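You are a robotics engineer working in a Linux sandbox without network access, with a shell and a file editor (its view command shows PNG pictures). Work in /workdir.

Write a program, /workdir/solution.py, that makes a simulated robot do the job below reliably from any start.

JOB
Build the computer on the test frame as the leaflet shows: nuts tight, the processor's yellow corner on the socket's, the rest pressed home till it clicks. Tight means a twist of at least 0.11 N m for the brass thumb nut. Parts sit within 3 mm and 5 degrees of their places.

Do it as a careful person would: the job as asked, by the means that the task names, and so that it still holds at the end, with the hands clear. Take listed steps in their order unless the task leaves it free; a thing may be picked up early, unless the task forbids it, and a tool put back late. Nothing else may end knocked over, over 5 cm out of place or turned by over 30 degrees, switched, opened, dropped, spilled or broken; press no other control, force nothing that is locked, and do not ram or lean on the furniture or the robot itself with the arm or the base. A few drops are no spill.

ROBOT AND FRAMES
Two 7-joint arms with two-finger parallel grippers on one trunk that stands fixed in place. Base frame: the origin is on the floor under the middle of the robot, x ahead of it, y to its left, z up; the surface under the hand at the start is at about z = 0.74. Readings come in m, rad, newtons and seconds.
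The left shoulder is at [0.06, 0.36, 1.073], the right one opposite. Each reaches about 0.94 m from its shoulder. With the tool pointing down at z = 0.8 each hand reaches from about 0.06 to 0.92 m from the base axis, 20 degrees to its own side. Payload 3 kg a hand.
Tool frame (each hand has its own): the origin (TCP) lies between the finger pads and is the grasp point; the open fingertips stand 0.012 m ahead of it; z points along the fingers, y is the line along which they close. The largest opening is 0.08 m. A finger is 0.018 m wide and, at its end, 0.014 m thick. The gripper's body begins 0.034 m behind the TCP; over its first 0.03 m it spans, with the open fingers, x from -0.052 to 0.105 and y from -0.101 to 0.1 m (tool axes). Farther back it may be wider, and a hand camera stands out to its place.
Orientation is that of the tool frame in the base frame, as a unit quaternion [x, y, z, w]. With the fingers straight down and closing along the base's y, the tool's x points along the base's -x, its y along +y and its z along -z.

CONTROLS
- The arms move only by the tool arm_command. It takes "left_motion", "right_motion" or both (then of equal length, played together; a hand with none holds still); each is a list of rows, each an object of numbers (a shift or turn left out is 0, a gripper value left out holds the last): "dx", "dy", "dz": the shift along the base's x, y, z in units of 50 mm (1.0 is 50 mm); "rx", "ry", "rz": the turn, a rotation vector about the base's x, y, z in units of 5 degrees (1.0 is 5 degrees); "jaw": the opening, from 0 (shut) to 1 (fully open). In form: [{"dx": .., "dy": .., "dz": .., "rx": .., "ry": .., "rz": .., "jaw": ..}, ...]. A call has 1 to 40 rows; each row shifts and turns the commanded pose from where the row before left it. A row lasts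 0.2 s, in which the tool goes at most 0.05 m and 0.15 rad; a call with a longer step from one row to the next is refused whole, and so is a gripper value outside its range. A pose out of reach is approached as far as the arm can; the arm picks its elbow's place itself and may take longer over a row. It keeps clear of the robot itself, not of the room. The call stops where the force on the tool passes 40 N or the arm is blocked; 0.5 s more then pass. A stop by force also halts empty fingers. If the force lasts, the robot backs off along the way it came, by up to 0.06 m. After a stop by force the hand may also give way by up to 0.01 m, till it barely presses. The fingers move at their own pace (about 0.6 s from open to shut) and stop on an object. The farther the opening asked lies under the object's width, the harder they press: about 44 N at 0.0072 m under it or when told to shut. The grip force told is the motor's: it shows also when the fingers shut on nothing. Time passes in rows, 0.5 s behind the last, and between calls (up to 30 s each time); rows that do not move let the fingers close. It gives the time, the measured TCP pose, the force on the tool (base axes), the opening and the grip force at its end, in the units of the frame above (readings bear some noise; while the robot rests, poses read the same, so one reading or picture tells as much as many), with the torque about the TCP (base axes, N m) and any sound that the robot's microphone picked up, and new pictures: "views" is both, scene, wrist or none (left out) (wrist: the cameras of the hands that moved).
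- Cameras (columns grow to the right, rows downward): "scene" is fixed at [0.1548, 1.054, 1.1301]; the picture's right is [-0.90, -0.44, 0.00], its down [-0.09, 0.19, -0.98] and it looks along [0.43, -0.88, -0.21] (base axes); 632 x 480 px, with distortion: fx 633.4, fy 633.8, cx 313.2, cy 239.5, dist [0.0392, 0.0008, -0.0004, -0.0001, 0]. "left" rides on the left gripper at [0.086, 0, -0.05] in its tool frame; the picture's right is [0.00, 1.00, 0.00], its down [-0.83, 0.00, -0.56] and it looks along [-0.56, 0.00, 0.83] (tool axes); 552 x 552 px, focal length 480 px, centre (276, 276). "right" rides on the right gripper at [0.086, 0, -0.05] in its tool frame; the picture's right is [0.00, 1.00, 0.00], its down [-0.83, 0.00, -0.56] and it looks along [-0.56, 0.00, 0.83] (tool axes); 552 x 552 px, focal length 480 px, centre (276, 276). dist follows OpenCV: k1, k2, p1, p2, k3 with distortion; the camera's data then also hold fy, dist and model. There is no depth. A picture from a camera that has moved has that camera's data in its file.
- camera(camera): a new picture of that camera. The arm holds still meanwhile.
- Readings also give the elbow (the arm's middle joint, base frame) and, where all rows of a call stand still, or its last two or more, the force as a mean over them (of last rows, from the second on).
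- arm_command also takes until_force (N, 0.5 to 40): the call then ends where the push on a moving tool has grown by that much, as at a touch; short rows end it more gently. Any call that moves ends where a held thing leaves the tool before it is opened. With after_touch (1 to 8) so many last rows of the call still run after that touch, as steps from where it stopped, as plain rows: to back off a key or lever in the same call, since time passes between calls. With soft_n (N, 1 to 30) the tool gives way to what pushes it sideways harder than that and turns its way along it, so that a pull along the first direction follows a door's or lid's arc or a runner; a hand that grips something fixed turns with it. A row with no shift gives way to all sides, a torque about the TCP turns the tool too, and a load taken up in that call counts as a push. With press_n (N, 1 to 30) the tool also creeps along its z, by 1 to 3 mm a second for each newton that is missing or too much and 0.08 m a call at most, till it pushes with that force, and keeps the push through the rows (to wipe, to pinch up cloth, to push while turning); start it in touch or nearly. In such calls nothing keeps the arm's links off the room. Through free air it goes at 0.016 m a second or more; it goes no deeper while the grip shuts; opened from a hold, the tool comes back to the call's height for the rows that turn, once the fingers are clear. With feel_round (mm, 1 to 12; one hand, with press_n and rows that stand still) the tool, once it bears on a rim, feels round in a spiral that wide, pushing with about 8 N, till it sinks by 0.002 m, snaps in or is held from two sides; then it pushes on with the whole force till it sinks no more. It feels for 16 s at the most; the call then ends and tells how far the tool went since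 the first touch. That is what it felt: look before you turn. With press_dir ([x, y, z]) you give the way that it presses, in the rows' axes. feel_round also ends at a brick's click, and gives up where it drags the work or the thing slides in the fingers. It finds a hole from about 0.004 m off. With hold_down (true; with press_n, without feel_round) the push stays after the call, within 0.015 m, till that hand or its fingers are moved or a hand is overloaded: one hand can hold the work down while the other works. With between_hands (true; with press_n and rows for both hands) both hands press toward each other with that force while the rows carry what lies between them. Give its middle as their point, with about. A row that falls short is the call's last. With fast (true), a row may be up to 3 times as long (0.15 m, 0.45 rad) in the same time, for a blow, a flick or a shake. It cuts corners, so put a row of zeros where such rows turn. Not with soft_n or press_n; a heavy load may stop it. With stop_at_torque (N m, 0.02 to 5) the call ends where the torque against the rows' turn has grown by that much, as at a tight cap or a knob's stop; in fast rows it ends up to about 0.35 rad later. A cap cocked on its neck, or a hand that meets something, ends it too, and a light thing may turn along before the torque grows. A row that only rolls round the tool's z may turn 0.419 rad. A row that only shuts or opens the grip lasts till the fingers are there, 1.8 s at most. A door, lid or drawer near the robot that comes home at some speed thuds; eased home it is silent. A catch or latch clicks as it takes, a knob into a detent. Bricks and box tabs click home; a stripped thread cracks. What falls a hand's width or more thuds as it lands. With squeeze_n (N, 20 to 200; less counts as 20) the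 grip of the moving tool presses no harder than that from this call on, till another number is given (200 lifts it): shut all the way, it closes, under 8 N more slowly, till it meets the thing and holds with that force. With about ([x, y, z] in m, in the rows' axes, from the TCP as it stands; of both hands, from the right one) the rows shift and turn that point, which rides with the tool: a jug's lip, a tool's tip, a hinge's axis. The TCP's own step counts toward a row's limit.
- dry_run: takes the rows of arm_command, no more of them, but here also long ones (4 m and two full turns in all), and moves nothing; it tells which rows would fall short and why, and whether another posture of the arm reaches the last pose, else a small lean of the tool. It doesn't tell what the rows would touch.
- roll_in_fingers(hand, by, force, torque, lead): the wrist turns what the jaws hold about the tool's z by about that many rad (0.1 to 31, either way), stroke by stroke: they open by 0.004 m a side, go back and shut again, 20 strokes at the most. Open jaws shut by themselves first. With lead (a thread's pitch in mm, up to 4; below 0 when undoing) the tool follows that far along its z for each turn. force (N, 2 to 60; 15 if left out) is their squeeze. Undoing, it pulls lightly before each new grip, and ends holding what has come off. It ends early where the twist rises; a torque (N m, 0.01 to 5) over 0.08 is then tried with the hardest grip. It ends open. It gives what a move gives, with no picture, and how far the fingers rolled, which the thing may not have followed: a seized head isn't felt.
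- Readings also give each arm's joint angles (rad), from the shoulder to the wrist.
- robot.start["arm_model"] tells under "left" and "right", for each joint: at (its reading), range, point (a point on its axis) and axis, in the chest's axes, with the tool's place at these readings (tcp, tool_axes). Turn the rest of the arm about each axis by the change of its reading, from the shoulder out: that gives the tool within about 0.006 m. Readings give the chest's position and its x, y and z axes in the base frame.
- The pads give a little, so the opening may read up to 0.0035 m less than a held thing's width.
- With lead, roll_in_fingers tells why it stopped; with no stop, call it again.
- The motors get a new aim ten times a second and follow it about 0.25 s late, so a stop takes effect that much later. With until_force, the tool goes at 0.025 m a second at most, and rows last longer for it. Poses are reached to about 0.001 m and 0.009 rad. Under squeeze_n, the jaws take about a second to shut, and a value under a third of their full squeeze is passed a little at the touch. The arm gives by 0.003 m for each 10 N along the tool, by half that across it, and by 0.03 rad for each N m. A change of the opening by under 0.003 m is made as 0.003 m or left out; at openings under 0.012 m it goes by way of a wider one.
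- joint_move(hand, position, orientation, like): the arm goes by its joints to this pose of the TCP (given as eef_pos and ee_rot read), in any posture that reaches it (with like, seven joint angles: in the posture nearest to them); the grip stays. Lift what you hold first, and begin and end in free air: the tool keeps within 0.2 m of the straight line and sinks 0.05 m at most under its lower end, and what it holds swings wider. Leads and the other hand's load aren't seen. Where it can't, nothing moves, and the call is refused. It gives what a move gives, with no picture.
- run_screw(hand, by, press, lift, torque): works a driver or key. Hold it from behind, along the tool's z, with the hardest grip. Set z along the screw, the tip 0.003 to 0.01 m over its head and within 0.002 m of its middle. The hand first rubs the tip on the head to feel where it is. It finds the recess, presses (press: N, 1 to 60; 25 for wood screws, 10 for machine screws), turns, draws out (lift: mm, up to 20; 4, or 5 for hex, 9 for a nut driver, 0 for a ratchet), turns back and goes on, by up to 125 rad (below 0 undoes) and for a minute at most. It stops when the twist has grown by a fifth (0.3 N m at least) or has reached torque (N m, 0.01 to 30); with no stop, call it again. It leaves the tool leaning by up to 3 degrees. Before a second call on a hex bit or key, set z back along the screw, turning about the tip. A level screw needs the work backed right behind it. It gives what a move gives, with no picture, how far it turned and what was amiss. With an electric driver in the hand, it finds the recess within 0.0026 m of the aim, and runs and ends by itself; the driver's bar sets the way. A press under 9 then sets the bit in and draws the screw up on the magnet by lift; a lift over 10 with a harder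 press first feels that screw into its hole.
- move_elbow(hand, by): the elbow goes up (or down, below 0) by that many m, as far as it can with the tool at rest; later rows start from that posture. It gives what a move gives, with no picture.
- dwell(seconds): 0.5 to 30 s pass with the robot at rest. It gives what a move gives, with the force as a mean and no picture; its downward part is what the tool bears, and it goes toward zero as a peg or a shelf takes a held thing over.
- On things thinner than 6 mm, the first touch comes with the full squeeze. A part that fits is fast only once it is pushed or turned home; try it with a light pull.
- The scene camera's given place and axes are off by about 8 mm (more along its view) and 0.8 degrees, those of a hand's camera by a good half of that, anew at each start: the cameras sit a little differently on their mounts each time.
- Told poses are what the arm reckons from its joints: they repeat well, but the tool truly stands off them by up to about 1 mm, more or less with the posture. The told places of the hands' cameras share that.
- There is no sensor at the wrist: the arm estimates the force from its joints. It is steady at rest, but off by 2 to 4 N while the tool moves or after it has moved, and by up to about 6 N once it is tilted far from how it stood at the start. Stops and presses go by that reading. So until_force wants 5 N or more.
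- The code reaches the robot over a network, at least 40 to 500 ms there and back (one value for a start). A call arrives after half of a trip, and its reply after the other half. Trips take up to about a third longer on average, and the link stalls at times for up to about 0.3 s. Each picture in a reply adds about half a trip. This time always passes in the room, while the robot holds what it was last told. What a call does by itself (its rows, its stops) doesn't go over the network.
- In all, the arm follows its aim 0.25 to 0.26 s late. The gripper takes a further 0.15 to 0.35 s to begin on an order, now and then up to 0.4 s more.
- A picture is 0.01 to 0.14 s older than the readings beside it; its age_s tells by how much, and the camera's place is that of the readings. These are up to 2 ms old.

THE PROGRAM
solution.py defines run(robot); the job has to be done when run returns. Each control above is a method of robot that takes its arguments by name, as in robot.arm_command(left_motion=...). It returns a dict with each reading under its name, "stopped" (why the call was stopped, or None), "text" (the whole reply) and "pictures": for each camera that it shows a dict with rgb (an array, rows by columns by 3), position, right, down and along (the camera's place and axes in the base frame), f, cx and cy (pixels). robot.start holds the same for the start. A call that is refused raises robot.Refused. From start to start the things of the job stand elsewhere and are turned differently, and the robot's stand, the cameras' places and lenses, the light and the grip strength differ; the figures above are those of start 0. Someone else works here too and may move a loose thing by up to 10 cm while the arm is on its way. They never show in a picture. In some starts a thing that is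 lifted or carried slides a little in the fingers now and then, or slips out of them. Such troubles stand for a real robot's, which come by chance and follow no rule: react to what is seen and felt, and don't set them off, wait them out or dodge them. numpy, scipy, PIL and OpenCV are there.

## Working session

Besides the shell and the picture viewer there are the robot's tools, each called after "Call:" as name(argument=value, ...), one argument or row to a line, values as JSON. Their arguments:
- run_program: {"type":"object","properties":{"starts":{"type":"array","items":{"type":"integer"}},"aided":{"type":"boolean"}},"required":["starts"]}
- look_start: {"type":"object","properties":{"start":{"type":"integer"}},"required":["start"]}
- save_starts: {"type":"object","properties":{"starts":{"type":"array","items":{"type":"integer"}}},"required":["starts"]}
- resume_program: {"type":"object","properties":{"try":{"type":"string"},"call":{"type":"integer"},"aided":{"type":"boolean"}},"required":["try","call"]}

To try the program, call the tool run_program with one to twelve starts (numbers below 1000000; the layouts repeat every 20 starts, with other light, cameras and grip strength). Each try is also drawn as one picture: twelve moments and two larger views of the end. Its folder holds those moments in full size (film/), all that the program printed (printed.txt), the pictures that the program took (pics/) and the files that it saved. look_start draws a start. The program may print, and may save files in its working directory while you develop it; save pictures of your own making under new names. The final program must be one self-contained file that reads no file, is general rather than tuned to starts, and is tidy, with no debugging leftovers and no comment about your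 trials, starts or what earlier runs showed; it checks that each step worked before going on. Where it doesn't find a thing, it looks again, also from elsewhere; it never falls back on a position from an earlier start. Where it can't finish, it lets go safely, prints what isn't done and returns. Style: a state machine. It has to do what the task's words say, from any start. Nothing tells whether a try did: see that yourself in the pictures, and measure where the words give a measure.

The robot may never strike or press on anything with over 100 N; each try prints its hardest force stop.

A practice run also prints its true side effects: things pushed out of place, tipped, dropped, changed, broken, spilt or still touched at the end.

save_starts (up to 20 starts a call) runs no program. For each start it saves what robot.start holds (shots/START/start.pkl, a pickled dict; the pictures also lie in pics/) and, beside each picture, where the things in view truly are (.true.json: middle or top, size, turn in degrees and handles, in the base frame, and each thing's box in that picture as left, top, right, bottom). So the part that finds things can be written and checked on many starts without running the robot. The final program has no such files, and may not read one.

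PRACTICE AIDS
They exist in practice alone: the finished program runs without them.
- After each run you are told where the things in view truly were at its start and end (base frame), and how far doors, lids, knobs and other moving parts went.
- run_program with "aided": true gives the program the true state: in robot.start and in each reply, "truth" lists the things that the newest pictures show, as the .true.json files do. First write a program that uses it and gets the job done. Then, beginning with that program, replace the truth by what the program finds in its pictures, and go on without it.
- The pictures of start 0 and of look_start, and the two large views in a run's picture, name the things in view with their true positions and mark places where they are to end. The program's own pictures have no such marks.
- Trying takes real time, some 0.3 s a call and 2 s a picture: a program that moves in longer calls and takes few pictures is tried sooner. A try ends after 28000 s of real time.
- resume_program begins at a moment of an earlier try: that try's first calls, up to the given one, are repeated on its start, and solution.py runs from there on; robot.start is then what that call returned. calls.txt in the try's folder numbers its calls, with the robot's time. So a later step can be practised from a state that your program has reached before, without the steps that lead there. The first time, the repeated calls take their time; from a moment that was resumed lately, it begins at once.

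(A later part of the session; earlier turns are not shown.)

```bash
cd /workdir; cat src/30_vision.py
```

```text
# ---------------------------------------------------------------- vision

MOUNT_SPREAD = spread(3, 3, 3, 0.4, 0.4, 0.4)
POSTURE_SPREAD = spread(0.3, 0.3, 0.3, 0.04, 0.04, 0.04)
RESTING = spread(30, 30, 0.5, 0.3, 0.3, 30)
STANDING = spread(30, 30, 1, 0.1, 0.1, 30)
UNTILTED = spread(30, 30, 30, 0.2, 0.2, 30)
FREE = spread(30, 30, 30, 30, 30, 30)
CLAMPED = spread(0.4, 0.3, 3, 0.3, 3, 0.5)
RECOGNISED = 0.3
LIKELY, SURE = 0.2, 0.36
FACING_ROBOT = -90.0
SLANTS = 8
HUES = {Colour.RED: (0, 17, 0.35), Colour.ORANGE: (23, 14, 0.4), Colour.YELLOW: (53, 14, 0.35), Colour.METAL: (42, 24, 0.2),
        Colour.BEIGE: (38, 14, 0.18), Colour.GREEN: (132, 42, 0.15), Colour.BLUE: (215, 25, 0.25), Colour.PURPLE: (270, 30, 0.2)}


def finger_boxes(opening):
    half = opening / 2 / MM
    boxes = []
    for side in (-1, 1):
        boxes += [box(0, side * (half + 7), 19, 15, -10, 13), box(0, side * (half + 14), 23, 27, -40, -6)]
    return np.array(boxes) * MM


def sample(image, pixels):
    flat = pixels.reshape(-1, pixels.shape[-2], 2).astype(np.float32)
    values = cv2.remap(image, flat, None, cv2.INTER_LINEAR, borderMode=cv2.BORDER_CONSTANT)
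    return values.reshape(pixels.shape[:-1] + image.shape[2:])


class Mount:
    """A hand's camera: its lens, how it is told to sit on the tool, and how far that is off."""

    def __init__(self, picture, tool):
        axes = np.array([picture["right"], picture["down"], picture["along"]]).T
        self.told = inverse(tool) @ pose(picture["position"], Rotation.from_matrix(axes).as_matrix())
        self.error = np.eye(4)
        self.focal, self.centre = picture["f"], np.array([picture["cx"], picture["cy"]]) - 0.5
        self.size = np.array(np.shape(picture["rgb"])[1::-1])


class Sight:
    """What a hand's camera can see from a tool pose."""

    def __init__(self, tool, mount, opening, load=None):
        self.tool, self.told = tool, tool @ mount.told
        self.mount, self.fingers, self.load = mount, finger_boxes(opening), load

    @property
    def eye(self):
        return self.told @ self.mount.error

    def pixels(self, local):
        return local[..., :2] / np.maximum(local[..., 2:], 0.01) * self.mount.focal + self.mount.centre

    def project(self, points):
        return self.pixels(apply(inverse(self.eye), points))

    def sees(self, points, bodies=()):
        """Which of these points are in the picture, and not behind the fingers, their load or the bodies."""
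        pixels, eye = self.project(points), self.eye[:3, 3]
        seen = ((pixels > 4) & (pixels < self.mount.size - 5)).all(-1)
        for solids, place in [(self.fingers, self.tool)] + [(b.shape.solids, b.pose) for b in (self.load, *bodies) if b]:
            back = inverse(place)
            seen[seen] = ~hidden(apply(back, points[seen]), apply(back, eye), solids)
        return seen


class View(Sight):
    """One picture of a hand's camera, with its gradients."""

    def __init__(self, picture, tool, mount, opening):
        super().__init__(tool, mount, opening)
        self.rgb = np.asarray(picture["rgb"])
        self.smooth = smooth = cv2.GaussianBlur(self.rgb.astype(np.float32), (0, 0), 0.8)
        light = cv2.GaussianBlur(smooth.mean(2), (0, 0), 4)[..., None] + 40
        self.gx = cv2.Sobel(smooth, -1, 1, 0, scale=1 / 8) / light
        self.gy = cv2.Sobel(smooth, -1, 0, 1, scale=1 / 8) / light
        self.tensor = np.dstack([(a * b).sum(2) for a, b in ((self.gx, self.gx), (self.gx, self.gy), (self.gy, self.gy))])

    @cached_property
    def colours(self):
        """For each colour, how well each pixel has it."""
        hue, saturation, value = cv2.split(cv2.cvtColor(self.smooth / 255, cv2.COLOR_RGB2HSV))
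        tint, maps = saturation - 0.03 / (value + 0.01), {}
        for colour, (middle, half, least) in HUES.items():
            maps[colour] = np.clip((half - np.abs(wrap(hue - middle))) / 6 + 0.5, 0, 1) * np.clip((saturation - least) / 0.1 + 0.5, 0, 1)
        maps[Colour.METAL] = np.maximum(maps[Colour.METAL], value > 0.9)
        maps[Colour.GREY] = np.clip(3 - tint / 0.08 - 1.4 * maps[Colour.GREEN], 0, 1)
        return maps

    @cached_property
    def slants(self):
        """For each compass direction, how well each pixel shows an edge that runs so on a level surface."""
        xx, xy, yy = cv2.split(self.tensor)
        angle = np.arctan2(2 * xy, xx - yy) / 2
        pixels = (np.dstack(np.meshgrid(*map(np.arange, self.mount.size))) - self.mount.centre) / self.mount.focal
        across = np.dstack([np.cos(angle), np.sin(angle)])
        normals = np.dstack([across, -(across * pixels).sum(2)]) @ self.eye[:2, :3].T
        compass = np.arctan2(normals[..., 1], normals[..., 0]).astype(np.float32)
        strength = np.hypot(2 * xy, xx - yy) / (xx + yy + 0.04 ** 2)
        return [strength * np.maximum(np.cos(2 * (compass - np.pi * k / SLANTS)), 0) ** 2 for k in range(SLANTS)]


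def find_edges(view, eye, body, seen, reach):
    """For the body's seen edge points: how far off the picture's nearest strong edge lies."""
    world = apply(body.pose, body.shape.points[seen])
    local = apply(inverse(eye), world)
    at = view.pixels(local)
    along = view.pixels(local + body.shape.tangents[seen] @ body.pose[:3, :3].T @ eye[:3, :3] * 1e-4) - at
    along /= np.linalg.norm(along, axis=1, keepdims=True) + 1e-12
    normal = np.c_[-along[:, 1], along[:, 0]]
    steps = np.arange(-reach - 0.5, reach + 0.6, 0.5)
    across = 0
    for slide in (-1.5, 0, 1.5):
        spots = (at + slide * along)[:, None] + steps[:, None] * normal[:, None]
        across = across + sample(view.gx, spots) * normal[:, None, :1] + sample(view.gy, spots) * normal[:, None, 1:]
    strength = np.linalg.norm(across, axis=2) / 3
    middle, before, after = strength[:, 1:-1], strength[:, :-2], strength[:, 2:]
    peaks = middle * (middle >= before) * (middle > after) * np.exp(-0.5 * (steps[1:-1] / reach) ** 2)
    best, rows = peaks.argmax(1), np.arange(len(at))
    m, b, a = middle[rows, best], before[rows, best], after[rows, best]
    shift = steps[1:-1][best] + 0.25 * np.clip((a - b) / np.maximum(2 * m - a - b, 1e-9), -1, 1)
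    weight = (peaks[rows, best] > 0) * m ** 2 / (m ** 2 + 0.04 ** 2)
    pull = np.c_[normal, -(normal * local[:, :2]).sum(1) / local[:, 2]] * view.mount.focal / local[:, 2:]
    return world, local, pull, shift, weight


def adjust(bodies, views, spreads, others=(), axes=np.eye(3), reaches=(4, 3, 2, 1.5, 1.5), calibrate=False):
    """Moves the bodies, and with calibrate the camera's mount, till the edges lie on the pictures'."""
    mount, starts = views[0].mount, [body.pose for body in bodies]
    slack = np.zeros((len(views), 6))
    first_view = 6 + 6 * len(bodies)
    size = first_view + 6 * len(views)
    both = np.kron(np.eye(2), axes)
    prior = np.zeros((size, size))
    prior[:6, :6] = np.diag((MOUNT_SPREAD * (1 if calibrate else 1e-4)) ** -2)
    for i, sigma in enumerate(spreads):
        prior[6 + 6 * i:12 + 6 * i, 6 + 6 * i:12 + 6 * i] = both @ np.diag(sigma ** -2) @ both.T
    prior[first_view:, first_view:] = np.diag(np.tile(POSTURE_SPREAD * (1 if len(views) > 1 else 1e-3), len(views)) ** -2)
    everything = list(bodies) + list(others)
    seen = [[view.sees(b.points, everything) for b in bodies] for view in views]
    for reach in reaches:
        state = np.r_[difference(mount.error, np.eye(4)) * calibrate,
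                      np.ravel([difference(b.pose, s) for b, s in zip(bodies, starts)]), slack.ravel()]
        matrix, vector = prior.copy(), -prior @ state
        agreed, counted = np.zeros((2, len(bodies), len(views)))
        for v, view in enumerate(views):
            eye = view.eye @ nudged(np.eye(4), slack[v])
            for i, body in enumerate(bodies):
                if seen[v][i].sum() < 4:
                    continue
                world, local, pull, shift, weight = find_edges(view, eye, body, seen[v][i], reach)
                weight = weight / (1 + (shift / (0.45 * reach)) ** 2) ** 2
                outer = pull @ eye[:3, :3].T
                by_eye = -np.c_[pull, np.cross(local, pull)]
                jacobian = np.c_[by_eye, outer, np.cross(world - body.pose[:3, 3], outer), by_eye]
                columns = np.r_[0:6, 6 + 6 * i:12 + 6 * i, first_view + 6 * v:first_view + 6 * v + 6]
                matrix[np.ix_(columns, columns)] += jacobian.T @ (jacobian * weight[:, None])
                vector[columns] += jacobian.T @ (weight * shift)
                agreed[i, v], counted[i, v] = weight.sum(), len(weight)
        step = np.linalg.solve(matrix, vector)
        if calibrate:
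            mount.error = nudged(mount.error, step[:6])
        for i, body in enumerate(bodies):
            body.pose = nudged(body.pose, step[6 + 6 * i:12 + 6 * i])
            body.support = agreed[i].sum() / max(counted[i].sum(), 10)
            body.weakest = (agreed[i] / np.maximum(counted[i], 10)).min()
        slack += step[first_view:].reshape(-1, 6)
    return slack


def sliding(direction, millimetres):
    return [np.r_[direction / np.linalg.norm(direction) * millimetres * MM, 0, 0, 0]]


def turning(axis, degrees, lever=np.zeros(3)):
    return [np.r_[np.cross(axis, lever), axis] * np.radians(degrees)]


def level(millimetres, degrees):
    """The ways in which a thing can move on a level surface."""
    return sliding(np.eye(3)[0], millimetres) + sliding(np.eye(3)[1], millimetres) + turning(UP, degrees)


def edge_scores(body, view, twists, others=(), limit=260):
    """How well the body's edges meet the picture's after each of the twists."""
    seen = np.flatnonzero(view.sees(body.points, [body, *others]))
    if len(seen) < 8:
        return np.zeros(len(twists))
    seen = seen[np.linspace(0, len(seen) - 1, min(limit, len(seen))).astype(int)]
    back = inverse(view.eye)
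    arms = body.shape.points[seen] @ body.pose[:3, :3].T
    local = apply(back, arms + body.pose[:3, 3])
    along = view.pixels(local + body.shape.tangents[seen] @ (back @ body.pose)[:3, :3].T * 1e-4) - view.pixels(local)
    along = (along / (np.linalg.norm(along, axis=1, keepdims=True) + 1e-12)).astype(np.float32)
    scores = []
    for part in np.array_split(twists, len(twists) // 2000 + 1):
        moved = arms @ (back[:3, :3] @ spin(part[:, 3:])).transpose(0, 2, 1)
        spots = view.pixels(moved + apply(back, part[:, :3] + body.pose[:3, 3])[:, None])
        xx, xy, yy = np.moveaxis(sample(view.tensor, spots), -1, 0)
        across = xx * along[:, 1] ** 2 - 2 * xy * along[:, 0] * along[:, 1] + yy * along[:, 0] ** 2
        scores.append((across ** 2 / ((xx + yy + 0.04 ** 2) * (xx + yy) + 1e-12)).mean(1))
    return np.concatenate(scores)


def search(body, views, ranges, sigma, others=(), axes=np.eye(3), tries=3):
    """Finds the body within the ranges (twists, either way) of where it is believed to be, and fits it there."""
    counts = []
    for twist in ranges:
        moved = apply(nudged(body.pose, twist), body.shape.points)
        shifts = [np.linalg.norm(view.project(moved) - view.project(body.points), axis=1) for view in views]
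        counts.append(int(np.clip(np.median(shifts, axis=1).max() / 1.7 + 0.7, 0, 60)))
    ticks = np.stack(np.meshgrid(*[np.arange(-n, n + 1) for n in counts]), -1).reshape(-1, len(ranges))
    twists = ticks / np.maximum(counts, 1) @ np.array(ranges)
    scores = sum(edge_scores(body, view, twists, others) for view in views)
    fits = []
    for _ in range(tries):
        best = scores.argmax()
        fits.append(Body(body.shape, nudged(body.pose, twists[best])))
        adjust(fits[-1:], views, [sigma], others, axes, reaches=(3, 2, 1.5, 1.5))
        scores[np.linalg.norm(ticks - ticks[best], axis=1) < 2.5] = 0
    best = max(fits, key=lambda fit: fit.support)
    body.pose, body.support, body.weakest = best.pose, best.support, best.weakest
    return body.support


def calibrate(body, views):
    """Works out how the camera sits on the hand from several pictures of a resting body."""
    mount, marks, seen = views[0].mount, body.shape.points[::7], []
    for view in views:
        fit, ray = Body(body.shape, body.pose), body.middle - view.eye[:3, 3]
        if np.linalg.norm(ray) > 0.19:
            search(fit, [view], level(14, 1.5) + sliding(ray, 14), FREE)
            adjust([fit], [view], [FREE])
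        if fit.support > 0.42:
            visible = marks[view.sees(apply(fit.pose, marks))]
            seen.append((view, visible, view.project(apply(fit.pose, visible))))

    def misfit(values):
        error, place = nudged(np.eye(4), values[:6]), nudged(body.pose, values[6:])
        return np.concatenate([values[:6] / MOUNT_SPREAD] + [
            (view.pixels(apply(inverse(view.told @ error) @ place, points)) - pixels).ravel() / 3
            for view, points, pixels in seen])

    if len(seen) < 4:
        return False
    values = least_squares(misfit, np.zeros(12), x_scale=0.001, loss="soft_l1").x
    mount.error, body.pose = nudged(np.eye(4), values[:6]), nudged(body.pose, values[6:])
    adjust([body], views, [FREE], calibrate=True)
    return body.support > 0.45
```

```bash
cd /workdir; cat src/35_detect.py src/40_motion.py
```

```text
def follow(thing, view, others):
    """Fits a thing near where it is believed to be, keeping its height, and scores how well it shows there."""
    fit, ray = Body(thing.shape, thing.pose), thing.middle - view.eye[:3, 3]
    search(fit, [view], level(9, 3) + sliding(ray, 7), spread(30, 30, 10, 0.4, 0.4, 30), others)
    score = fit.support * paintwork(fit, view, others)
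    if fit.support < RECOGNISED or score < LIKELY:
        thing.score = 0.0
    else:
        thing.score, ray = max(thing.score, score), fit.middle - view.eye[:3, 3]
        thing.pose = shifted(fit.pose, ray * (thing.pose[2, 3] - fit.pose[2, 3]) / ray[2])
    return thing.score


def paintwork(body, view, others):
    """How well the worst of the body's colours shows where it should."""
    shares = []
    for colour, points in body.shape.paint.items():
        points = apply(body.pose, points)
        points = points[view.sees(points, [body, *others])]
        if len(points) > 2:
            shares.append(sample(view.colours[colour], view.project(points)).mean())
    return min(1.0, 1.25 * min(shares, default=0.0))


def scan(shape, rest, span, view):
    """Scores each level place and yaw of a resting shape on a grid under the camera: scores, yaws, grid and cell."""
    eye, size = view.eye[:3, 3], Body(shape, rest).radius
    rays = np.c_[(np.array(CORNERS + [(0, 0)]) * view.mount.size / 2) / view.mount.focal, np.ones(5)] @ view.eye[:3, :3].T
    ground = eye + rays * np.clip((rest[2, 3] - eye[2]) / np.minimum(rays[:, 2:], -0.1), 0, 0.9)
    pixel = np.linalg.norm(ground[-1] - eye) / view.mount.focal
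    cell = max(1.5 * pixel, size / 28)
    margin = int(np.linalg.norm(shape.points, axis=1).max() / cell) + 2
    corner = ground[:, :2].min(0) - margin * cell
    columns, rows = (np.ptp(ground[:, :2], axis=0) / cell).astype(int)

    @lru_cache(None)
    def spread_out(channel):
        image = view.colours[channel - SLANTS] if channel >= SLANTS else view.slants[channel]
        width = int(cell / pixel / 2 + 0.7) * 2 + 1
        return cv2.dilate((image * 255).astype(np.uint8), np.ones((width, width), np.uint8))

    @lru_cache(None)
    def layer(channel, level):
        lens = np.array([[view.mount.focal, 0, view.mount.centre[0]], [0, view.mount.focal, view.mount.centre[1]], [0, 0, 1]])
        plane = np.c_[np.eye(3)[:, :2] * cell, np.r_[corner, level * cell] - eye]
        return cv2.warpPerspective(spread_out(channel), lens @ view.eye[:3, :3].T @ plane, (columns + 2 * margin, rows + 2 * margin),
                                   flags=cv2.INTER_NEAREST | cv2.WARP_INVERSE_MAP, borderValue=70).astype(np.uint16)

    def average(channels, points):
        total = np.zeros((rows, columns), np.uint16)
        for channel, (x, y, z) in zip(channels, np.rint(points / cell).astype(int) + [margin, margin, 0]):
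            total += layer(channel, z)[y:y + rows, x:x + columns]
        return total.astype(np.float32) / (255 * max(len(points), 1))

    few = np.random.default_rng(0).permutation(len(shape.points))[:120]
    painted = np.concatenate(list(shape.paint.values()))
    paints = np.concatenate([[SLANTS + colour] * len(points) for colour, points in shape.paint.items()])
    yaws = FACING_ROBOT + span * np.linspace(-0.5, 0.5, int(np.radians(span) * size / cell) + 1, endpoint=False)
    scores = []
    for yaw in yaws:
        place = pose(rotation=turn("z", yaw)) @ rest
        lookout = apply(inverse(place), eye - ground[-1] * [1, 1, 0])
        edges = few[~hidden(shape.points[few], lookout, shape.solids)][:60]
        normals = np.cross(shape.points[edges] - lookout, shape.tangents[edges]) @ place[:3, :3].T
        slants = np.rint(heading(normals.T) / 180 * SLANTS).astype(int) % SLANTS
        shown = ~hidden(painted, lookout, shape.solids)
        scores.append(0.7 * average(slants, apply(place, shape.points[edges])) + 0.3 * average(paints[shown], apply(place, painted[shown])))
    return np.array(scores), yaws, corner + margin * cell, cell


def clash(thing, other):
    """Whether two things cannot both be where they seem to be."""
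    if (thing.kind in TRAYS) != (other.kind in TRAYS) and (thing.kind in PARTS or other.kind in PARTS):
        return False
    return gaps(thing.shape.solids, thing.pose, other).min() < -2.5 * MM


def detect(kind, view, table, others):
    """All that looks like a thing of that kind in the picture."""
    found = []
    for rest in kind.rests:
        rest = raised(rest, table)
        span = 60 if kind is LEAFLET else 360 / kind.turns if rest[2, 2] > 0.9 else 360
        scores, yaws, corner, cell = scan(kind.shape, rest, span, view)
        for _ in range(4 + 2 * len(kind.seats)):
            k, row, column = np.unravel_index(scores.argmax(), scores.shape)
            if scores[k, row, column] < 0.5:
                break
            scores[np.arange(k - 4, k + 5) % len(yaws), max(row - 5, 0):row + 6, max(column - 5, 0):column + 6] = 0
            thing = Thing(kind, pose([*corner + [column * cell, row * cell], 0], turn("z", yaws[k])) @ rest)
            if follow(thing, view, others) and view.sees(thing.points).mean() > 0.7:
                found.append(thing)
    return found


def likeliest(things, wanted, certain=()):
    """The certain things, and the best-scored others that can be there with them, no more of each kind than wanted."""
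    kept = list(certain)
    for thing in sorted(things, key=lambda thing: -thing.score):
        if thing not in kept and sum(other.kind is thing.kind for other in kept) < wanted(thing.kind) and not any(clash(thing, other) for other in kept):
            kept.append(thing)
    return kept


# ---------------------------------------------------------------- arms

FULL_OPENING = 0.08
WRIST_TRAVEL = 152.0
ARM_LENGTH, WRIST_OFFSET, HAND_LENGTH = 0.712, 0.088, 0.2104
FOLDED, CRAMPED = 0.26, 0.31    # from shoulder to wrist: the least, and where the elbow has to swing in


class Arm:
    """One arm, moved to absolute poses, with what it holds."""

    def __init__(self, robot, side):
        self.robot, self.side = robot, side
        self.sign = 1 if side == "left" else -1
        self.shoulder = np.array(robot.start["arm_model"][side]["point"][0]) + robot.start["chest position"]
        self.clicked = self.calibrated = False
        self.load = self.hold = self.grip = self.grip_seen = self.grip_support = None
        self.note(robot.start)
        self.aim, self.mount = self.pose, Mount(self.picture, self.pose)

    def note(self, reply):
        side = self.side
        self.pose = pose(reply[side + "_eef_pos"], Rotation.from_quat(reply[side + "_ee_rot"]).as_matrix())
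        self.force, self.opening = np.array(reply[side + "_force"]), reply[side + "_grip_width"]
        self.joints, self.picture = np.array(reply[side + "_joint angles"]), reply["pictures"].get(side)
        self.text, self.stopped = reply["text"], reply["stopped"]
        for sound in re.findall(r"snap|pop", " ".join(re.findall(r"heard:.*", self.text))):
            self.clicked = sound == "snap"
        if self.load:
            self.load.pose = self.pose @ self.grip

    def azimuth(self, tool):
        return heading(tool[:3, 3] - self.shoulder)

    def wrist(self, tool):
        """The yaw of a tool pose, counted from the middle of the wrist's travel."""
        return wrap(tool_yaw(tool) - self.azimuth(tool) + 45 * self.sign)

    def stretch(self, tool):
        """The share of the arm's length that a tool pose needs."""
        x, y, z = self.span(tool) @ tool[:3, :3]
        return np.hypot(np.hypot(x, y) - WRIST_OFFSET, z) / ARM_LENGTH

    def span(self, tool):
        """The way from the shoulder to the wrist."""
        return tool[:3, 3] - HAND_LENGTH * tool[:3, 2] - self.shoulder

    def cramped(self, tool):
        return np.linalg.norm(self.span(tool)[:2]) < CRAMPED

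    def reaches(self, tool):
        rolls = [self.wrist(tool), self.wrist(tool) - 60 * self.sign * self.cramped(tool)]
        return np.linalg.norm(self.span(tool)) >= FOLDED and self.stretch(tool) < 1 and np.abs(rolls).max() < WRIST_TRAVEL

    def unfolded(self, tool):
        """The tool pose, moved out from the shoulder if the arm cannot fold up so far."""
        span = self.span(tool)
        scale = np.sqrt(max(FOLDED ** 2 - span[2] ** 2, 0)) / np.linalg.norm(span[:2])
        return shifted(tool, span * [1, 1, 0] * max(scale - 1, 0))

    def holds(self, width):
        return -4.5 * MM < self.opening - width < 2 * MM and self.opening > width / 3

    def play(self, path, jaw=None, **options):
        """Runs rows through these poses. False if the call ended early."""
        for first in range(0, len(path), 40):
            rows = []
            for place in path[first:first + 40]:
                twist = difference(place, self.aim)
                values = np.r_[twist[:3] / 0.05, np.degrees(twist[3:]) / 5]
                rows.append(dict(zip(("dx", "dy", "dz", "rx", "ry", "rz"), values.tolist())))
                if jaw is not None:
                    rows[-1]["jaw"] = float(np.clip(jaw / FULL_OPENING, 0, 1))
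                self.aim = place
            self.note(self.robot.arm_command(**{self.side + "_motion": rows}, **options))
            if self.stopped or "out of reach" in self.text:
                self.aim = self.pose
                return False
        if "press_n" in options:
            self.aim = self.pose
        elif np.linalg.norm(self.force) < 5 and not options:
            self.aim = shifted(self.aim, (self.pose[:3, 3] - self.aim[:3, 3]) / 2)
        return True

    def path(self, start, goals, step=0.04):
        """Straight ways through the goals, turning the way round that the wrist allows."""
        way = []
        for goal in goals:
            yaw = self.wrist(goal) - self.wrist(start) + wrap(self.azimuth(goal) - self.azimuth(start))
            rest = Rotation.from_matrix(turn("z", -yaw) @ goal[:3, :3] @ start[:3, :3].T).as_rotvec()
            shift = goal[:3, 3] - start[:3, 3]
            count = int(max(np.linalg.norm(shift) / step, (abs(np.radians(yaw)) + np.linalg.norm(rest)) / 0.14)) + 1
            way += [pose(start[:3, 3] + shift * s, turn("z", yaw * s) @ spin(rest * s) @ start[:3, :3])
                    for s in np.arange(1, count + 1) / count] + [goal]
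            start = goal
        return [self.unfolded(place) for place in way]

    def move(self, *goals, step=0.04, **options):
        if not self.play(self.path(self.aim, goals, step), **options):
            raise Trouble(f"the {self.side} hand was stopped on its way")

    def settle(self, goal, points=np.zeros((1, 3)), within=0.7 * MM):
        """Corrects the tool's pose till the points (in its frame) are where the goal has them."""
        goal = self.unfolded(goal)
        for _ in range(8):
            if np.linalg.norm((apply(goal, points) - apply(self.pose, points))[:, :2], axis=1).max() < within:
                break
            self.move(goal)

    def set_jaws(self, opening):
        self.play([self.aim], jaw=opening)

    def press(self, force, rows=12, **options):
        """Creeps down till the hand bears on something with that force."""
        self.play([self.aim] * rows, press_n=force, press_dir=[0, 0, -1], **options)

    def roll(self, angle, torque):
        """One stroke on a thumb nut: how far the fingers rolled, and whether they met the torque."""
        self.note(self.robot.roll_in_fingers(hand=self.side, by=angle, force=15, torque=torque, lead=THREAD_LEAD))
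        self.aim = self.pose
        rolled = re.search(r"fingers rolled: (-?[\d.]+)", self.text)
        return float(rolled[1]) if rolled else 0.0, "rose to the torque" in self.text

    def roll_to(self, goal):
        """Rolls the open hand round its own axis, then makes up the rest of the way."""
        angle = np.radians(self.wrist(self.aim) - self.wrist(goal))
        shares = np.linspace(0, 1, int(abs(angle) / 0.4) + 2)[1:]
        if not self.play([self.aim @ pose(rotation=spin(UP * angle * share)) for share in shares] + [goal, goal]):
            raise Trouble(f"the {self.side} hand was stopped on its way")

    def untwist(self):
        """Brings the elbow back up if it has swung in."""
        if abs(self.joints[2]) > 0.6 and not self.cramped(self.pose) and tilt(self.pose) > 130:
            self.note(self.robot.move_elbow(hand=self.side, by=0.3))

    def look(self):
        self.note(self.robot.arm_command(**{self.side + "_motion": [{}]}, views="wrist"))
        return View(self.picture, self.pose, self.mount, self.opening)

    def viewpoint(self, target, distance, rotation, above=0.0):
        """The tool pose from which a point shows in the picture's middle, or so many degrees above it."""
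        ray = self.mount.told[:3, :3] @ turn("x", above)[:, 2]
        return pose(target - rotation @ (self.mount.told[:3, 3] + distance * ray), rotation)
```

```bash
cd /workdir; cat src/50_bench.py
```

```text
# ---------------------------------------------------------------- the bench

TABLE_HEIGHT = 0.74
TABLE = Shape([box(500, 0, 3000, 3000, -50, 0)])
UNEXPLORED = Shape([box(500, 0, 3000, 3000, -50, 290)])
TRAVEL_GAP = 12 * MM
ELBOW_ROOM = 0.38

Option = namedtuple("Option", "cost arm hold opening place")
NO_OPTION = Option(np.inf, None, None, None, None)


def cheapest(options):
    return min(options, key=lambda option: option.cost, default=NO_OPTION)


def way_out(tool):
    """The steepest direction in which open fingers slide off what they hold."""
    way = UP - tool[2, 1] * tool[:3, 1]
    return way / np.linalg.norm(way)


def crowding(room):
    """Near zero with room all round, more for each thing that is close, endless at a touch."""
    return (np.exp(-room / (2 * MM)) + 0.05 * np.exp(-room / (10 * MM))).sum() if room.min() > 0 else np.inf


class Bench:
    """What is known to be on the table, and how the hands get about among it."""

    def __init__(self, robot):
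        self.arms = [Arm(robot, side) for side in ("left", "right")]
        self.table, self.ground = TABLE_HEIGHT, UNEXPLORED
        self.things = []
        self.chance, self.whim = np.random.default_rng(0), 0.0

    def other(self, arm):
        return self.arms[arm is self.arms[0]]

    def all(self, kind):
        return [thing for thing in self.things if thing.kind is kind]

    def sure(self, kind):
        return [thing for thing in self.all(kind) if thing.score >= SURE]

    def forget(self, thing):
        self.things = [other for other in self.things if other is not thing]

    def around(self, arm, *without):
        """Everything but this arm's hand, its load and the things named."""
        other = self.other(arm)
        return [Body(hand_shape(other.opening), other.pose)] + [thing for thing in self.things if thing not in (arm.load, *without)]

    def fixed(self, *without):
        """The table and what is on it, but for the things named."""
        return [Body(self.ground, pose(UP * self.table))] + [thing for thing in self.things if thing not in without]

    def room(self, arm, tool, opening=None):
        """The least gap round the hand and its load at a tool pose."""
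        moving = [(hand_shape(max(arm.opening, opening or 0)).solids, tool)]
        if arm.load:
            moving.append((arm.load.shape.solids, tool @ arm.grip))
        bodies = self.around(arm)[:1] + self.fixed(arm.load)
        return min(gaps(*solids, body).min() for body in bodies for solids in moving)

    # ------------------------------------------------------------ choosing holds

    def option(self, arm, hold, place, part, giver=()):
        """The best opening for the fingers round the part if it stands at place, and how awkward that is."""
        tool = place @ hold.pose
        if tool[2, 2] > -0.7 or not arm.reaches(tool):
            return NO_OPTION
        widest = hand_shape(FULL_OPENING).solids
        bodies = [body for body in [*self.fixed(part), *giver] if gaps(widest, tool, body, UP * 0.06).min() < 0.04]
        cost = hold.cost + 0.1 * (arm.wrist(tool) / WRIST_TRAVEL) ** 4 + 0.3 * arm.stretch(tool) ** 12
        cost += 0.2 * arm.cramped(tool) + self.whim * self.chance.random()
        options = []
        for margin in np.array([6, 4, 2.5, 1.6]) * MM:
            opening = min(hold.width + 2 * margin, FULL_OPENING)
            room = [gaps(hand_shape(opening).solids, tool, body, way_out(tool) * 0.06) for body in bodies]
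            options.append(Option(cost + crowding(np.concatenate(room + [[margin, margin]])), arm, hold, opening, place))
        return cheapest(options)

    def seating(self, arm, hold, part, seat):
        """The best of the part's like turns on its seat, sooner the one that it has."""
        options = []
        for k in range(part.kind.turns):
            option = self.option(arm, hold, seat @ offset(yaw=360 * k / part.kind.turns), part)
            if option.cost < np.inf:
                options.append(option._replace(cost=option.cost + abs(difference(option.place, part.pose)[5]) / 15))
        return cheapest(options)

    def meeting(self, giver, hold, part, seat):
        """Where the part, held from its side, can be shown upright to the other hand, and that hand's best hold."""
        taker, options = self.other(giver), []
        if abs(hold.pose[2, 2]) > 0.4:
            return NO_OPTION
        rotation = turn("z", -90 * giver.sign - heading(hold.pose[:3, 2]))
        for shift in product((-0.04, -0.1), (0.0, 0.08, 0.16, -0.08), (0.2, 0.25)):
            place = pose(seat[:3, 3] * [1, 1, 0] + UP * self.table + shift, rotation)
            hand = Body(hand_shape(hold.width), place @ hold.pose)
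            bodies = self.fixed(part)
            if giver.stretch(hand.pose) < 0.95 and all(gaps(hand.shape.solids, hand.pose, b).min() > 0.025 for b in bodies):
                options += [self.option(taker, second, place, part, [hand]) for second in part.kind.holds]
            if cheapest(options).cost < 1:
                break
        for option in sorted(options, key=lambda option: option.cost)[:8]:
            if option.cost < np.inf and self.seating(taker, option.hold, part, seat).cost < np.inf:
                return option
        return NO_OPTION

    def plan(self, part, seat):
        """How best to pick the part up, and what is to be done with it then."""
        picks = [self.option(arm, hold, part.pose, part) for arm in self.arms for hold in part.kind.holds]
        picks = sorted((pick for pick in picks if pick.cost < np.inf), key=lambda pick: pick.cost)
        for sequel, state in ((self.seating, State.INSERT), (self.meeting, State.HAND_OVER)):
            best = NO_OPTION
            for pick in picks:
                if pick.cost < best.cost:
                    best = cheapest([best, pick._replace(cost=pick.cost + sequel(pick.arm, pick.hold, part, seat).cost)])
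            if best.cost < np.inf:
                return best, state
        return cheapest(picks), State.SET_ASIDE

    def free_place(self, arm, part):
        """A roomy place in a tray, in reach of both hands if may be, for the part to lie as it did."""
        options, other = [], self.other(arm)
        rest = resting(part.shape, part.pose[:3, :3])
        for tray in self.all(BOARD_TRAY) + self.all(PARTS_TRAY):
            for x, y in product(np.arange(-90, 91, 30), np.arange(-105, 106, 30)):
                place = shifted(rest, (tray.pose @ offset(x, y))[:3, 3])
                room = [gaps(part.shape.solids, raised(place, 2 * MM), body, UP * 0.1) for body in self.fixed(part)]
                cost = crowding(np.concatenate(room) / 5) + max(arm.stretch(place @ arm.hold.pose), other.stretch(place @ arm.hold.pose)) ** 8
                if cost < np.inf:
                    option = self.option(arm, arm.hold, place, part)
                    options.append(option._replace(cost=option.cost + cost))
        return cheapest(options)

    # ------------------------------------------------------------ getting about

    def carry(self, arm, goal, opening=None):
        """Takes the hand, with what it holds, up, across and down to the goal, as low as is safe."""
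        start = arm.aim
        low, high = sorted((start[2, 3], goal[2, 3]))
        for height, detour in product([*high + np.arange(0, 0.36, 0.01), *np.arange(high, low, -0.03)[1:], low], (0.0, 0.12)):
            up, over = raised(start, max(height - start[2, 3], 0)), raised(goal, height - goal[2, 3])
            across = [shifted(up, [-detour, 0, 0]), shifted(over, [-detour, 0, 0])] * (detour > 0) + [over]
            if all(arm.stretch(p) < 1 and self.room(arm, p, opening) > TRAVEL_GAP for p in [up] + arm.path(up, across)):
                if opening is not None and height > start[2, 3]:
                    arm.move(up)
                    up = arm.aim
                arm.move(up, *across, goal, jaw=opening)
                return arm.untwist()
        raise Trouble(f"there is no free way for the {arm.side} hand")

    def above(self, arm, tool, opening=None):
        """The tool pose, or the nearest above it with room all round."""
        for height in np.arange(0, 0.2, 0.005):
            if self.room(arm, raised(tool, height), opening) > TRAVEL_GAP:
                return raised(tool, height)
        raise Trouble(f"there is no room for the {arm.side} hand")

    def park(self, arm, beside):
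        """Takes the hand off to its own side of a place, unless it is there."""
        if (arm.pose[1, 3] - beside[1]) * arm.sign < ELBOW_ROOM:
            spot = [np.clip(beside[0], 0.42, 0.5), beside[1] + (ELBOW_ROOM + 0.04) * arm.sign, self.table + 0.2]
            self.carry(arm, self.above(arm, pose(spot, facing(0))))

    def make_way(self, arm, target):
        """Gets the other hand, if it is empty, out of this one's way to the target."""
        if not self.other(arm).load:
            self.park(self.other(arm), target)

    def travel(self, arm, tool, opening=None):
        """Takes the hand to the tool pose, or as near above it as there is room."""
        self.make_way(arm, tool[:3, 3])
        self.carry(arm, self.above(arm, tool, opening), opening)

    def vantage(self, arm, target, distance, yaw=0.0, lean=34.0):
        """The free pose in easy reach, most like the one asked for, from which the camera looks at the target."""
        self.make_way(arm, target)
        turns = product((0, 30, -30, 60, -60, 90, -90, 135, -135, 180), (0, -12, -24, -36, -48), (1, 0.85, 1.2))
        for swing, tip, scale in sorted(turns, key=lambda t: abs(t[0]) / 60 - t[1] / 12 + 8 * abs(t[2] - 1)):
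            tool = arm.viewpoint(target, distance * scale, facing(yaw + swing, lean + tip))
            if arm.reaches(tool) and 0.31 < arm.stretch(tool) < 0.97 and self.room(arm, tool, FULL_OPENING) > 2 * TRAVEL_GAP:
                return tool
        return None
```

```bash
cd /workdir; sed -n 1,260p src/60_job.py
```

```text
# ---------------------------------------------------------------- the job

ATTEMPTS = 6
SURVEY_SPOTS = [(0.48, 0.25), (0.48, -0.05), (0.48, -0.38), (0.72, 0.0), (0.7, 0.3), (0.7, -0.35), (0.4, 0.55), (0.4, -0.62)]
CALIBRATION_VIEWS = [(0.0, 0, 30, 0.28), (0.06, 0, 0, 0.25), (-0.06, 0, 0, 0.25), (0.0, 60, 10, 0.22),
                     (0.0, 0, 0, 0.17), (0.0, -55, 10, 0.22), (0.0, -110, 15, 0.25)]
RUN_TORQUE, SNUG_TORQUE = 0.14, 0.2
PUSH_LIMIT = 34.0


class Job:
    """The state machine: each state is a method that returns the next state."""

    def __init__(self, robot):
        self.robot, self.bench = robot, Bench(robot)
        self.todo = [(kind, seat) for kind in PARTS for seat in kind.seats]
        self.base = self.part = self.arm = self.origin = self.last_seen = None
        self.attempts, self.fast = 0, False
        self.trouble = self.failed = None

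    def run(self):
        state = State.SURVEY
        while state is not State.END:
            try:
                state = getattr(self, state.name.lower())()
            except (Trouble, self.robot.Refused) as trouble:
                self.trouble, self.failed = trouble, state
                self.attempts += 1
                state = State.END if state is State.FINISH else State.RECOVER if self.attempts <= ATTEMPTS + 2 else State.FINISH
        self.report()

    @property
    def seat(self):
        return self.base.pose @ self.todo[0][1]

    # ------------------------------------------------------------ looking

    def wanted(self, kind):
        """How many loose things of that kind there are."""
        return sum(kind is other for other, _ in self.todo) or int(kind in FURNITURE)

    def take_stock(self, view, arm, kinds):
        """Follows the known things in a picture, and seeks those that are gone and the doubtful ones of these kinds."""
        bench, kinds = self.bench, list(kinds)
        for thing in bench.things:
            others = bench.around(arm, thing)
            if view.sees(thing.points, others).mean() > 0.7 and not follow(thing, view, others):
                kinds.append(thing.kind)
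        for kind in dict.fromkeys(kinds):
            others = bench.around(arm, *[thing for thing in bench.things if thing.score < SURE])
            if self.base and kind is self.base.kind:
                for found in likeliest(detect(kind, view, bench.table, others), lambda kind: 1):
                    self.base.pose, self.base.score = found.pose, found.score
            elif len(bench.sure(kind)) < self.wanted(kind):
                certain = [thing for thing in bench.things if thing is self.base or thing.kind in FURNITURE and kind in PARTS]
                bench.things = likeliest(bench.things + detect(kind, view, bench.table, others), self.wanted, certain)

    def overlook(self, target, distance, kinds, lean=34.0, arm=None):
        """Takes stock of a spot with the hand that is nearer to it."""
        bench = self.bench
        for arm in [arm] if arm else sorted(bench.arms, key=lambda arm: np.linalg.norm(arm.shoulder - target)):
            tool = bench.vantage(arm, target, distance, lean=lean)
            if tool is not None:
                bench.travel(arm, tool, FULL_OPENING)
                return self.take_stock(arm.look(), arm, kinds)

    def find_base(self):
        """Looks for the frame, with all that is on it, till it shows again."""
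        for spot in [self.base.pose[:2, 3], *SURVEY_SPOTS]:
            if not self.base.score:
                self.overlook(np.r_[spot, self.bench.table], 0.42, [self.base.kind])
        if not self.base.score:
            raise Trouble("the test frame is not to be found")

    def calibrate(self, arm):
        """Learns how the hand's camera sits from pictures of the mainboard."""
        bench = self.bench
        board = self.base if self.base.kind is not FRAME else bench.all(BOARD)[0]
        views = []
        for aside, yaw, lean, distance in CALIBRATION_VIEWS:
            tool = bench.vantage(arm, board.pose[:3, 3] + [0, aside, 0], distance, yaw * arm.sign, lean)
            if tool is not None:
                bench.travel(arm, tool, FULL_OPENING)
                views.append(arm.look())
        if not calibrate(board, views):
            board.score = 0.0
            raise Trouble("the mainboard is not where it was")
        arm.calibrated = True
        for leaflet in bench.all(LEAFLET) * (not bench.other(arm).calibrated):
            self.overlook(leaflet.middle, 0.5, [], lean=0, arm=arm)

    def measure_frame(self, arm, yaw):
        """Measures the bare frame from two sides, with the hand turned as it will be when the mainboard hides it."""
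        views = []
        for aside in (-0.05, 0.05):
            tool = self.bench.vantage(arm, self.base.pose[:3, 3] + turn("z", yaw)[:, 1] * aside, 0.27, yaw, lean=12)
            if tool is not None:
                self.bench.travel(arm, tool, FULL_OPENING)
                views.append(arm.look())
        self.locate_base(arm, views, level(14, 3))

    def examine(self, arm, thing, tool, opening):
        """Measures a thing from straight above it, then from where the hand comes down to the tool pose."""
        bench = self.bench
        bench.travel(arm, arm.viewpoint(thing.middle, 0.11 + 1.2 * thing.radius, tool[:3, :3], 18), opening)
        views, others = [arm.look()], bench.around(arm, thing)
        ray = thing.middle - views[0].eye[:3, 3]
        search(thing, views, level(7, 6) + sliding(ray, 4), spread(30, 30, 3, 0.2, 0.2, 30), others)
        if thing.support < RECOGNISED / 2:
            raise Trouble(f"the {thing.kind.name} is not where it was")
        bench.travel(arm, shifted(tool, way_out(tool) * 0.045), opening)
        views.append(arm.look())
        search(thing, views, sliding(ray, 12), UNTILTED, others)
        tilted = Body(thing.shape, thing.pose)
        adjust([tilted], views, [FREE], others, reaches=(6, 5, 4, 3, 2, 1.5, 1.5))
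        if tilted.support > thing.support + 0.05:
            thing.pose, thing.support, thing.weakest = tilted.pose, tilted.support, tilted.weakest
        if thing.weakest < 0.7 * RECOGNISED:
            raise Trouble(f"the {thing.kind.name} is not where it was")
        return views

    def watch_load(self, arm):
        """Takes a picture, and notes it if the held part has slid in the fingers."""
        view = arm.look()
        part, axes = arm.load, view.tool[:3, :3]
        if not arm.holds(arm.hold.width):
            raise Trouble(f"the {part.kind.name} has slipped out")
        seen = Body(part.shape, view.tool @ arm.grip_seen)
        before = seen.points
        adjust([seen], [view], [CLAMPED / 3], axes=axes, reaches=(2, 1.5))
        sagging = sliding(axes[:, 2], 12) + turning(axes[:, 1], 15, seen.pose[:3, 3] - view.tool[:3, 3])
        for ranges in (sagging, sagging + sliding(axes[:, 0], 10)):
            again = Body(part.shape, view.tool @ arm.grip_seen)
            if seen.support < 0.75 * arm.grip_support and search(again, [view], ranges, CLAMPED, axes=axes) > 1.15 * seen.support:
                seen = again
        if seen.support < 0.7 * RECOGNISED:
            raise Trouble(f"the {part.kind.name} lies askew in the fingers")
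        if np.linalg.norm(view.project(seen.points) - view.project(before), axis=1).max() > 2:
            now = inverse(view.tool) @ seen.pose
            arm.grip, arm.grip_seen = now @ inverse(arm.grip_seen) @ arm.grip, now
            part.pose = view.tool @ arm.grip
        view.load = seen
        return view

    def sight_base(self, arm, tool):
        """Measures the frame or board from low down near the tool pose, where the load leaves enough of it in view."""
        bench, places = self.bench, []
        bench.make_way(arm, tool[:3, 3])
        for shift in product((-0.05, 0, 0.05, 0.1), (-0.15, -0.1, -0.05, 0, 0.05, 0.1, 0.15), (0.05, 0.08, 0.11, 0.15, 0.2)):
            place = shifted(tool, turn("z", tool_yaw(tool)) @ shift)
            seen = Sight(place, arm.mount, arm.opening, Body(arm.load.shape, place @ arm.grip)).sees(self.base.points[::5])
            places.append((2 * shift[2] + 0.5 * np.hypot(*shift[:2]) - 2 * min(seen.mean(), 0.35), len(places), place))
        free = (place for _, _, place in sorted(places) if arm.reaches(place) and bench.room(arm, place) > TRAVEL_GAP)
        bench.travel(arm, next(free, raised(tool, 0.1)))
        view = self.watch_load(arm)
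        self.locate_base(arm, [view], level(8, 2.5))
        return view

    def locate_base(self, arm, views, ranges):
        base, others = Body(self.base.shape, self.base.pose), self.bench.around(arm, self.base)
        if not views or search(base, views, ranges, STANDING, others) < RECOGNISED or base.weakest < RECOGNISED / 2:
            self.base.score = 0.0
            raise Trouble("the test frame is not where it was")
        self.base.pose = levelled(base.pose)

    # ------------------------------------------------------------ handling

    def grasp(self, option):
        """Closes the fingers on the part and works out how it sits in them."""
        arm, hold, part = option.arm, option.hold, self.part
        self.examine(arm, part, part.pose @ hold.pose, option.opening)
        tool = part.pose @ hold.pose
        arm.move(shifted(tool, way_out(tool) * 0.035))
        arm.settle(shifted(tool, way_out(tool) * 0.035))
        arm.move(tool, step=0.005, until_force=7)
        arm.settle(tool)
        arm.set_jaws(0)
        view = arm.look()
        if not arm.holds(hold.width):
            raise Trouble(f"the fingers did not get the {part.kind.name}")
        felt = difference(inverse(view.tool) @ part.pose @ hold.pose, np.eye(4)) * [1, 0, 1, 0, 1, 0]
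        seen = Body(part.shape, view.tool @ nudged(np.eye(4), felt) @ inverse(hold.pose))
        adjust([seen], [view], [CLAMPED], axes=view.tool[:3, :3])
        arm.grip_seen, arm.grip_support = inverse(view.tool) @ seen.pose, seen.support
        felt += difference(arm.grip_seen @ hold.pose, np.eye(4)) * [0, 1, 0, 1, 0, 1]
        arm.load, arm.hold, arm.grip = part, hold, nudged(np.eye(4), felt) @ inverse(hold.pose)
        self.arm = arm

    def release(self, arm, opening, way=None):
        """Opens the fingers and draws them off."""
        arm.load = None
        arm.set_jaws(opening)
        way = way_out(arm.pose) if way is None else way
        arm.move(shifted(arm.aim, way * 0.035), step=0.01)

    def free_arc(self, arm, place, opening):
        """The highest yaw and the width (rad) of the widest arc through which the hand can roll."""
        yaws = arm.azimuth(place) - 45 * arm.sign + np.arange(-WRIST_TRAVEL + 7, WRIST_TRAVEL, 5)
        bodies = self.bench.fixed(self.part)
        runs, run = [], 0
        for yaw in yaws:
            tool = pose(place[:3, 3], facing(yaw))
            room = [gaps(hand_shape(opening).solids, tool, b).min() - 7 * MM * (b in self.bench.all(LEAFLET)) for b in bodies]
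            run = run + 1 if min(room) > 0.5 * MM else 0
            runs.append((min(run - 1, 44) * 5, -abs(arm.wrist(tool) - 110), yaw))
        width, _, yaw = max(runs)
        if width < 20:
            raise Trouble("there is no room to turn the nut")
        return yaw, np.radians(width)

    # ------------------------------------------------------------ states

    def survey(self):
        """Finds the frame and the trays from high up, then the leaflet behind them and the parts in the trays."""
        bench = self.bench
        for spot in SURVEY_SPOTS:
            if not all(bench.sure(kind) for kind in (FRAME, *TRAYS)):
                self.overlook(np.r_[spot, bench.table], 0.5, (FRAME, *TRAYS), lean=20)
        if not bench.all(FRAME):
            raise Trouble("the test frame is not to be found")
        self.base = bench.all(FRAME)[0]
        for aside in (0, 0.15, -0.15):
            if not bench.sure(LEAFLET):
                self.overlook(self.base.pose[:3, 3] + [0.27, aside, 0.13], 0.5, [LEAFLET], lean=0)
        for tray, kinds in ((PARTS_TRAY, PARTS[2:]), (BOARD_TRAY, PARTS[:2])):
            for thing in bench.all(tray):
                self.overlook(thing.pose[:3, 3], 0.4, kinds)
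        bench.ground = TABLE
        return State.CHOOSE

    def choose(self):
        """Ticks off the step that is done and takes up the next."""
        bench = self.bench
        if self.part:
            kind, seat = self.todo.pop(0)
            bench.forget(self.part)
            if kind is BOARD:
                shape, self.base.pose = joined(BOARD.shape, FRAME.shape, inverse(seat), every=0), levelled(self.part.pose)
            else:
                shape = joined(self.base.shape, kind.shape, seat)
            self.base.shape, self.base.kind = shape, replace(BOARD, name="computer", shape=shape, support=0, seats=())
        self.part, self.last_seen, self.attempts, bench.whim = None, None, 0, 0.0
        return State.FIND if self.todo else State.FINISH

    def find(self):
        """Looks for the step's part: where it was, round there, then all over the table."""
        bench, kind, self.part = self.bench, self.todo[0][0], None
        self.find_base()
        spots = [thing.middle for thing in sorted(bench.all(kind), key=lambda thing: apart(thing.pose, self.seat))]
        if self.last_seen is not None:
            spots = [self.last_seen + [*shift, 0] for shift in ((0, 0), (0, 0.12), (0, -0.12))] + spots
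        spots += [thing.pose[:3, 3] for thing in bench.all(BOARD_TRAY) + bench.all(PARTS_TRAY) + [self.base]]
        for spot in spots + SURVEY_SPOTS:
            target = pose([*spot[:2], bench.table])
            self.overlook(target[:3, 3], 0.32, [kind])
            found = [thing for thing in bench.sure(kind) if apart(thing.pose, target) < 0.17]
            if found:
                self.part = min(found, key=lambda thing: apart(thing.pose, target))
```

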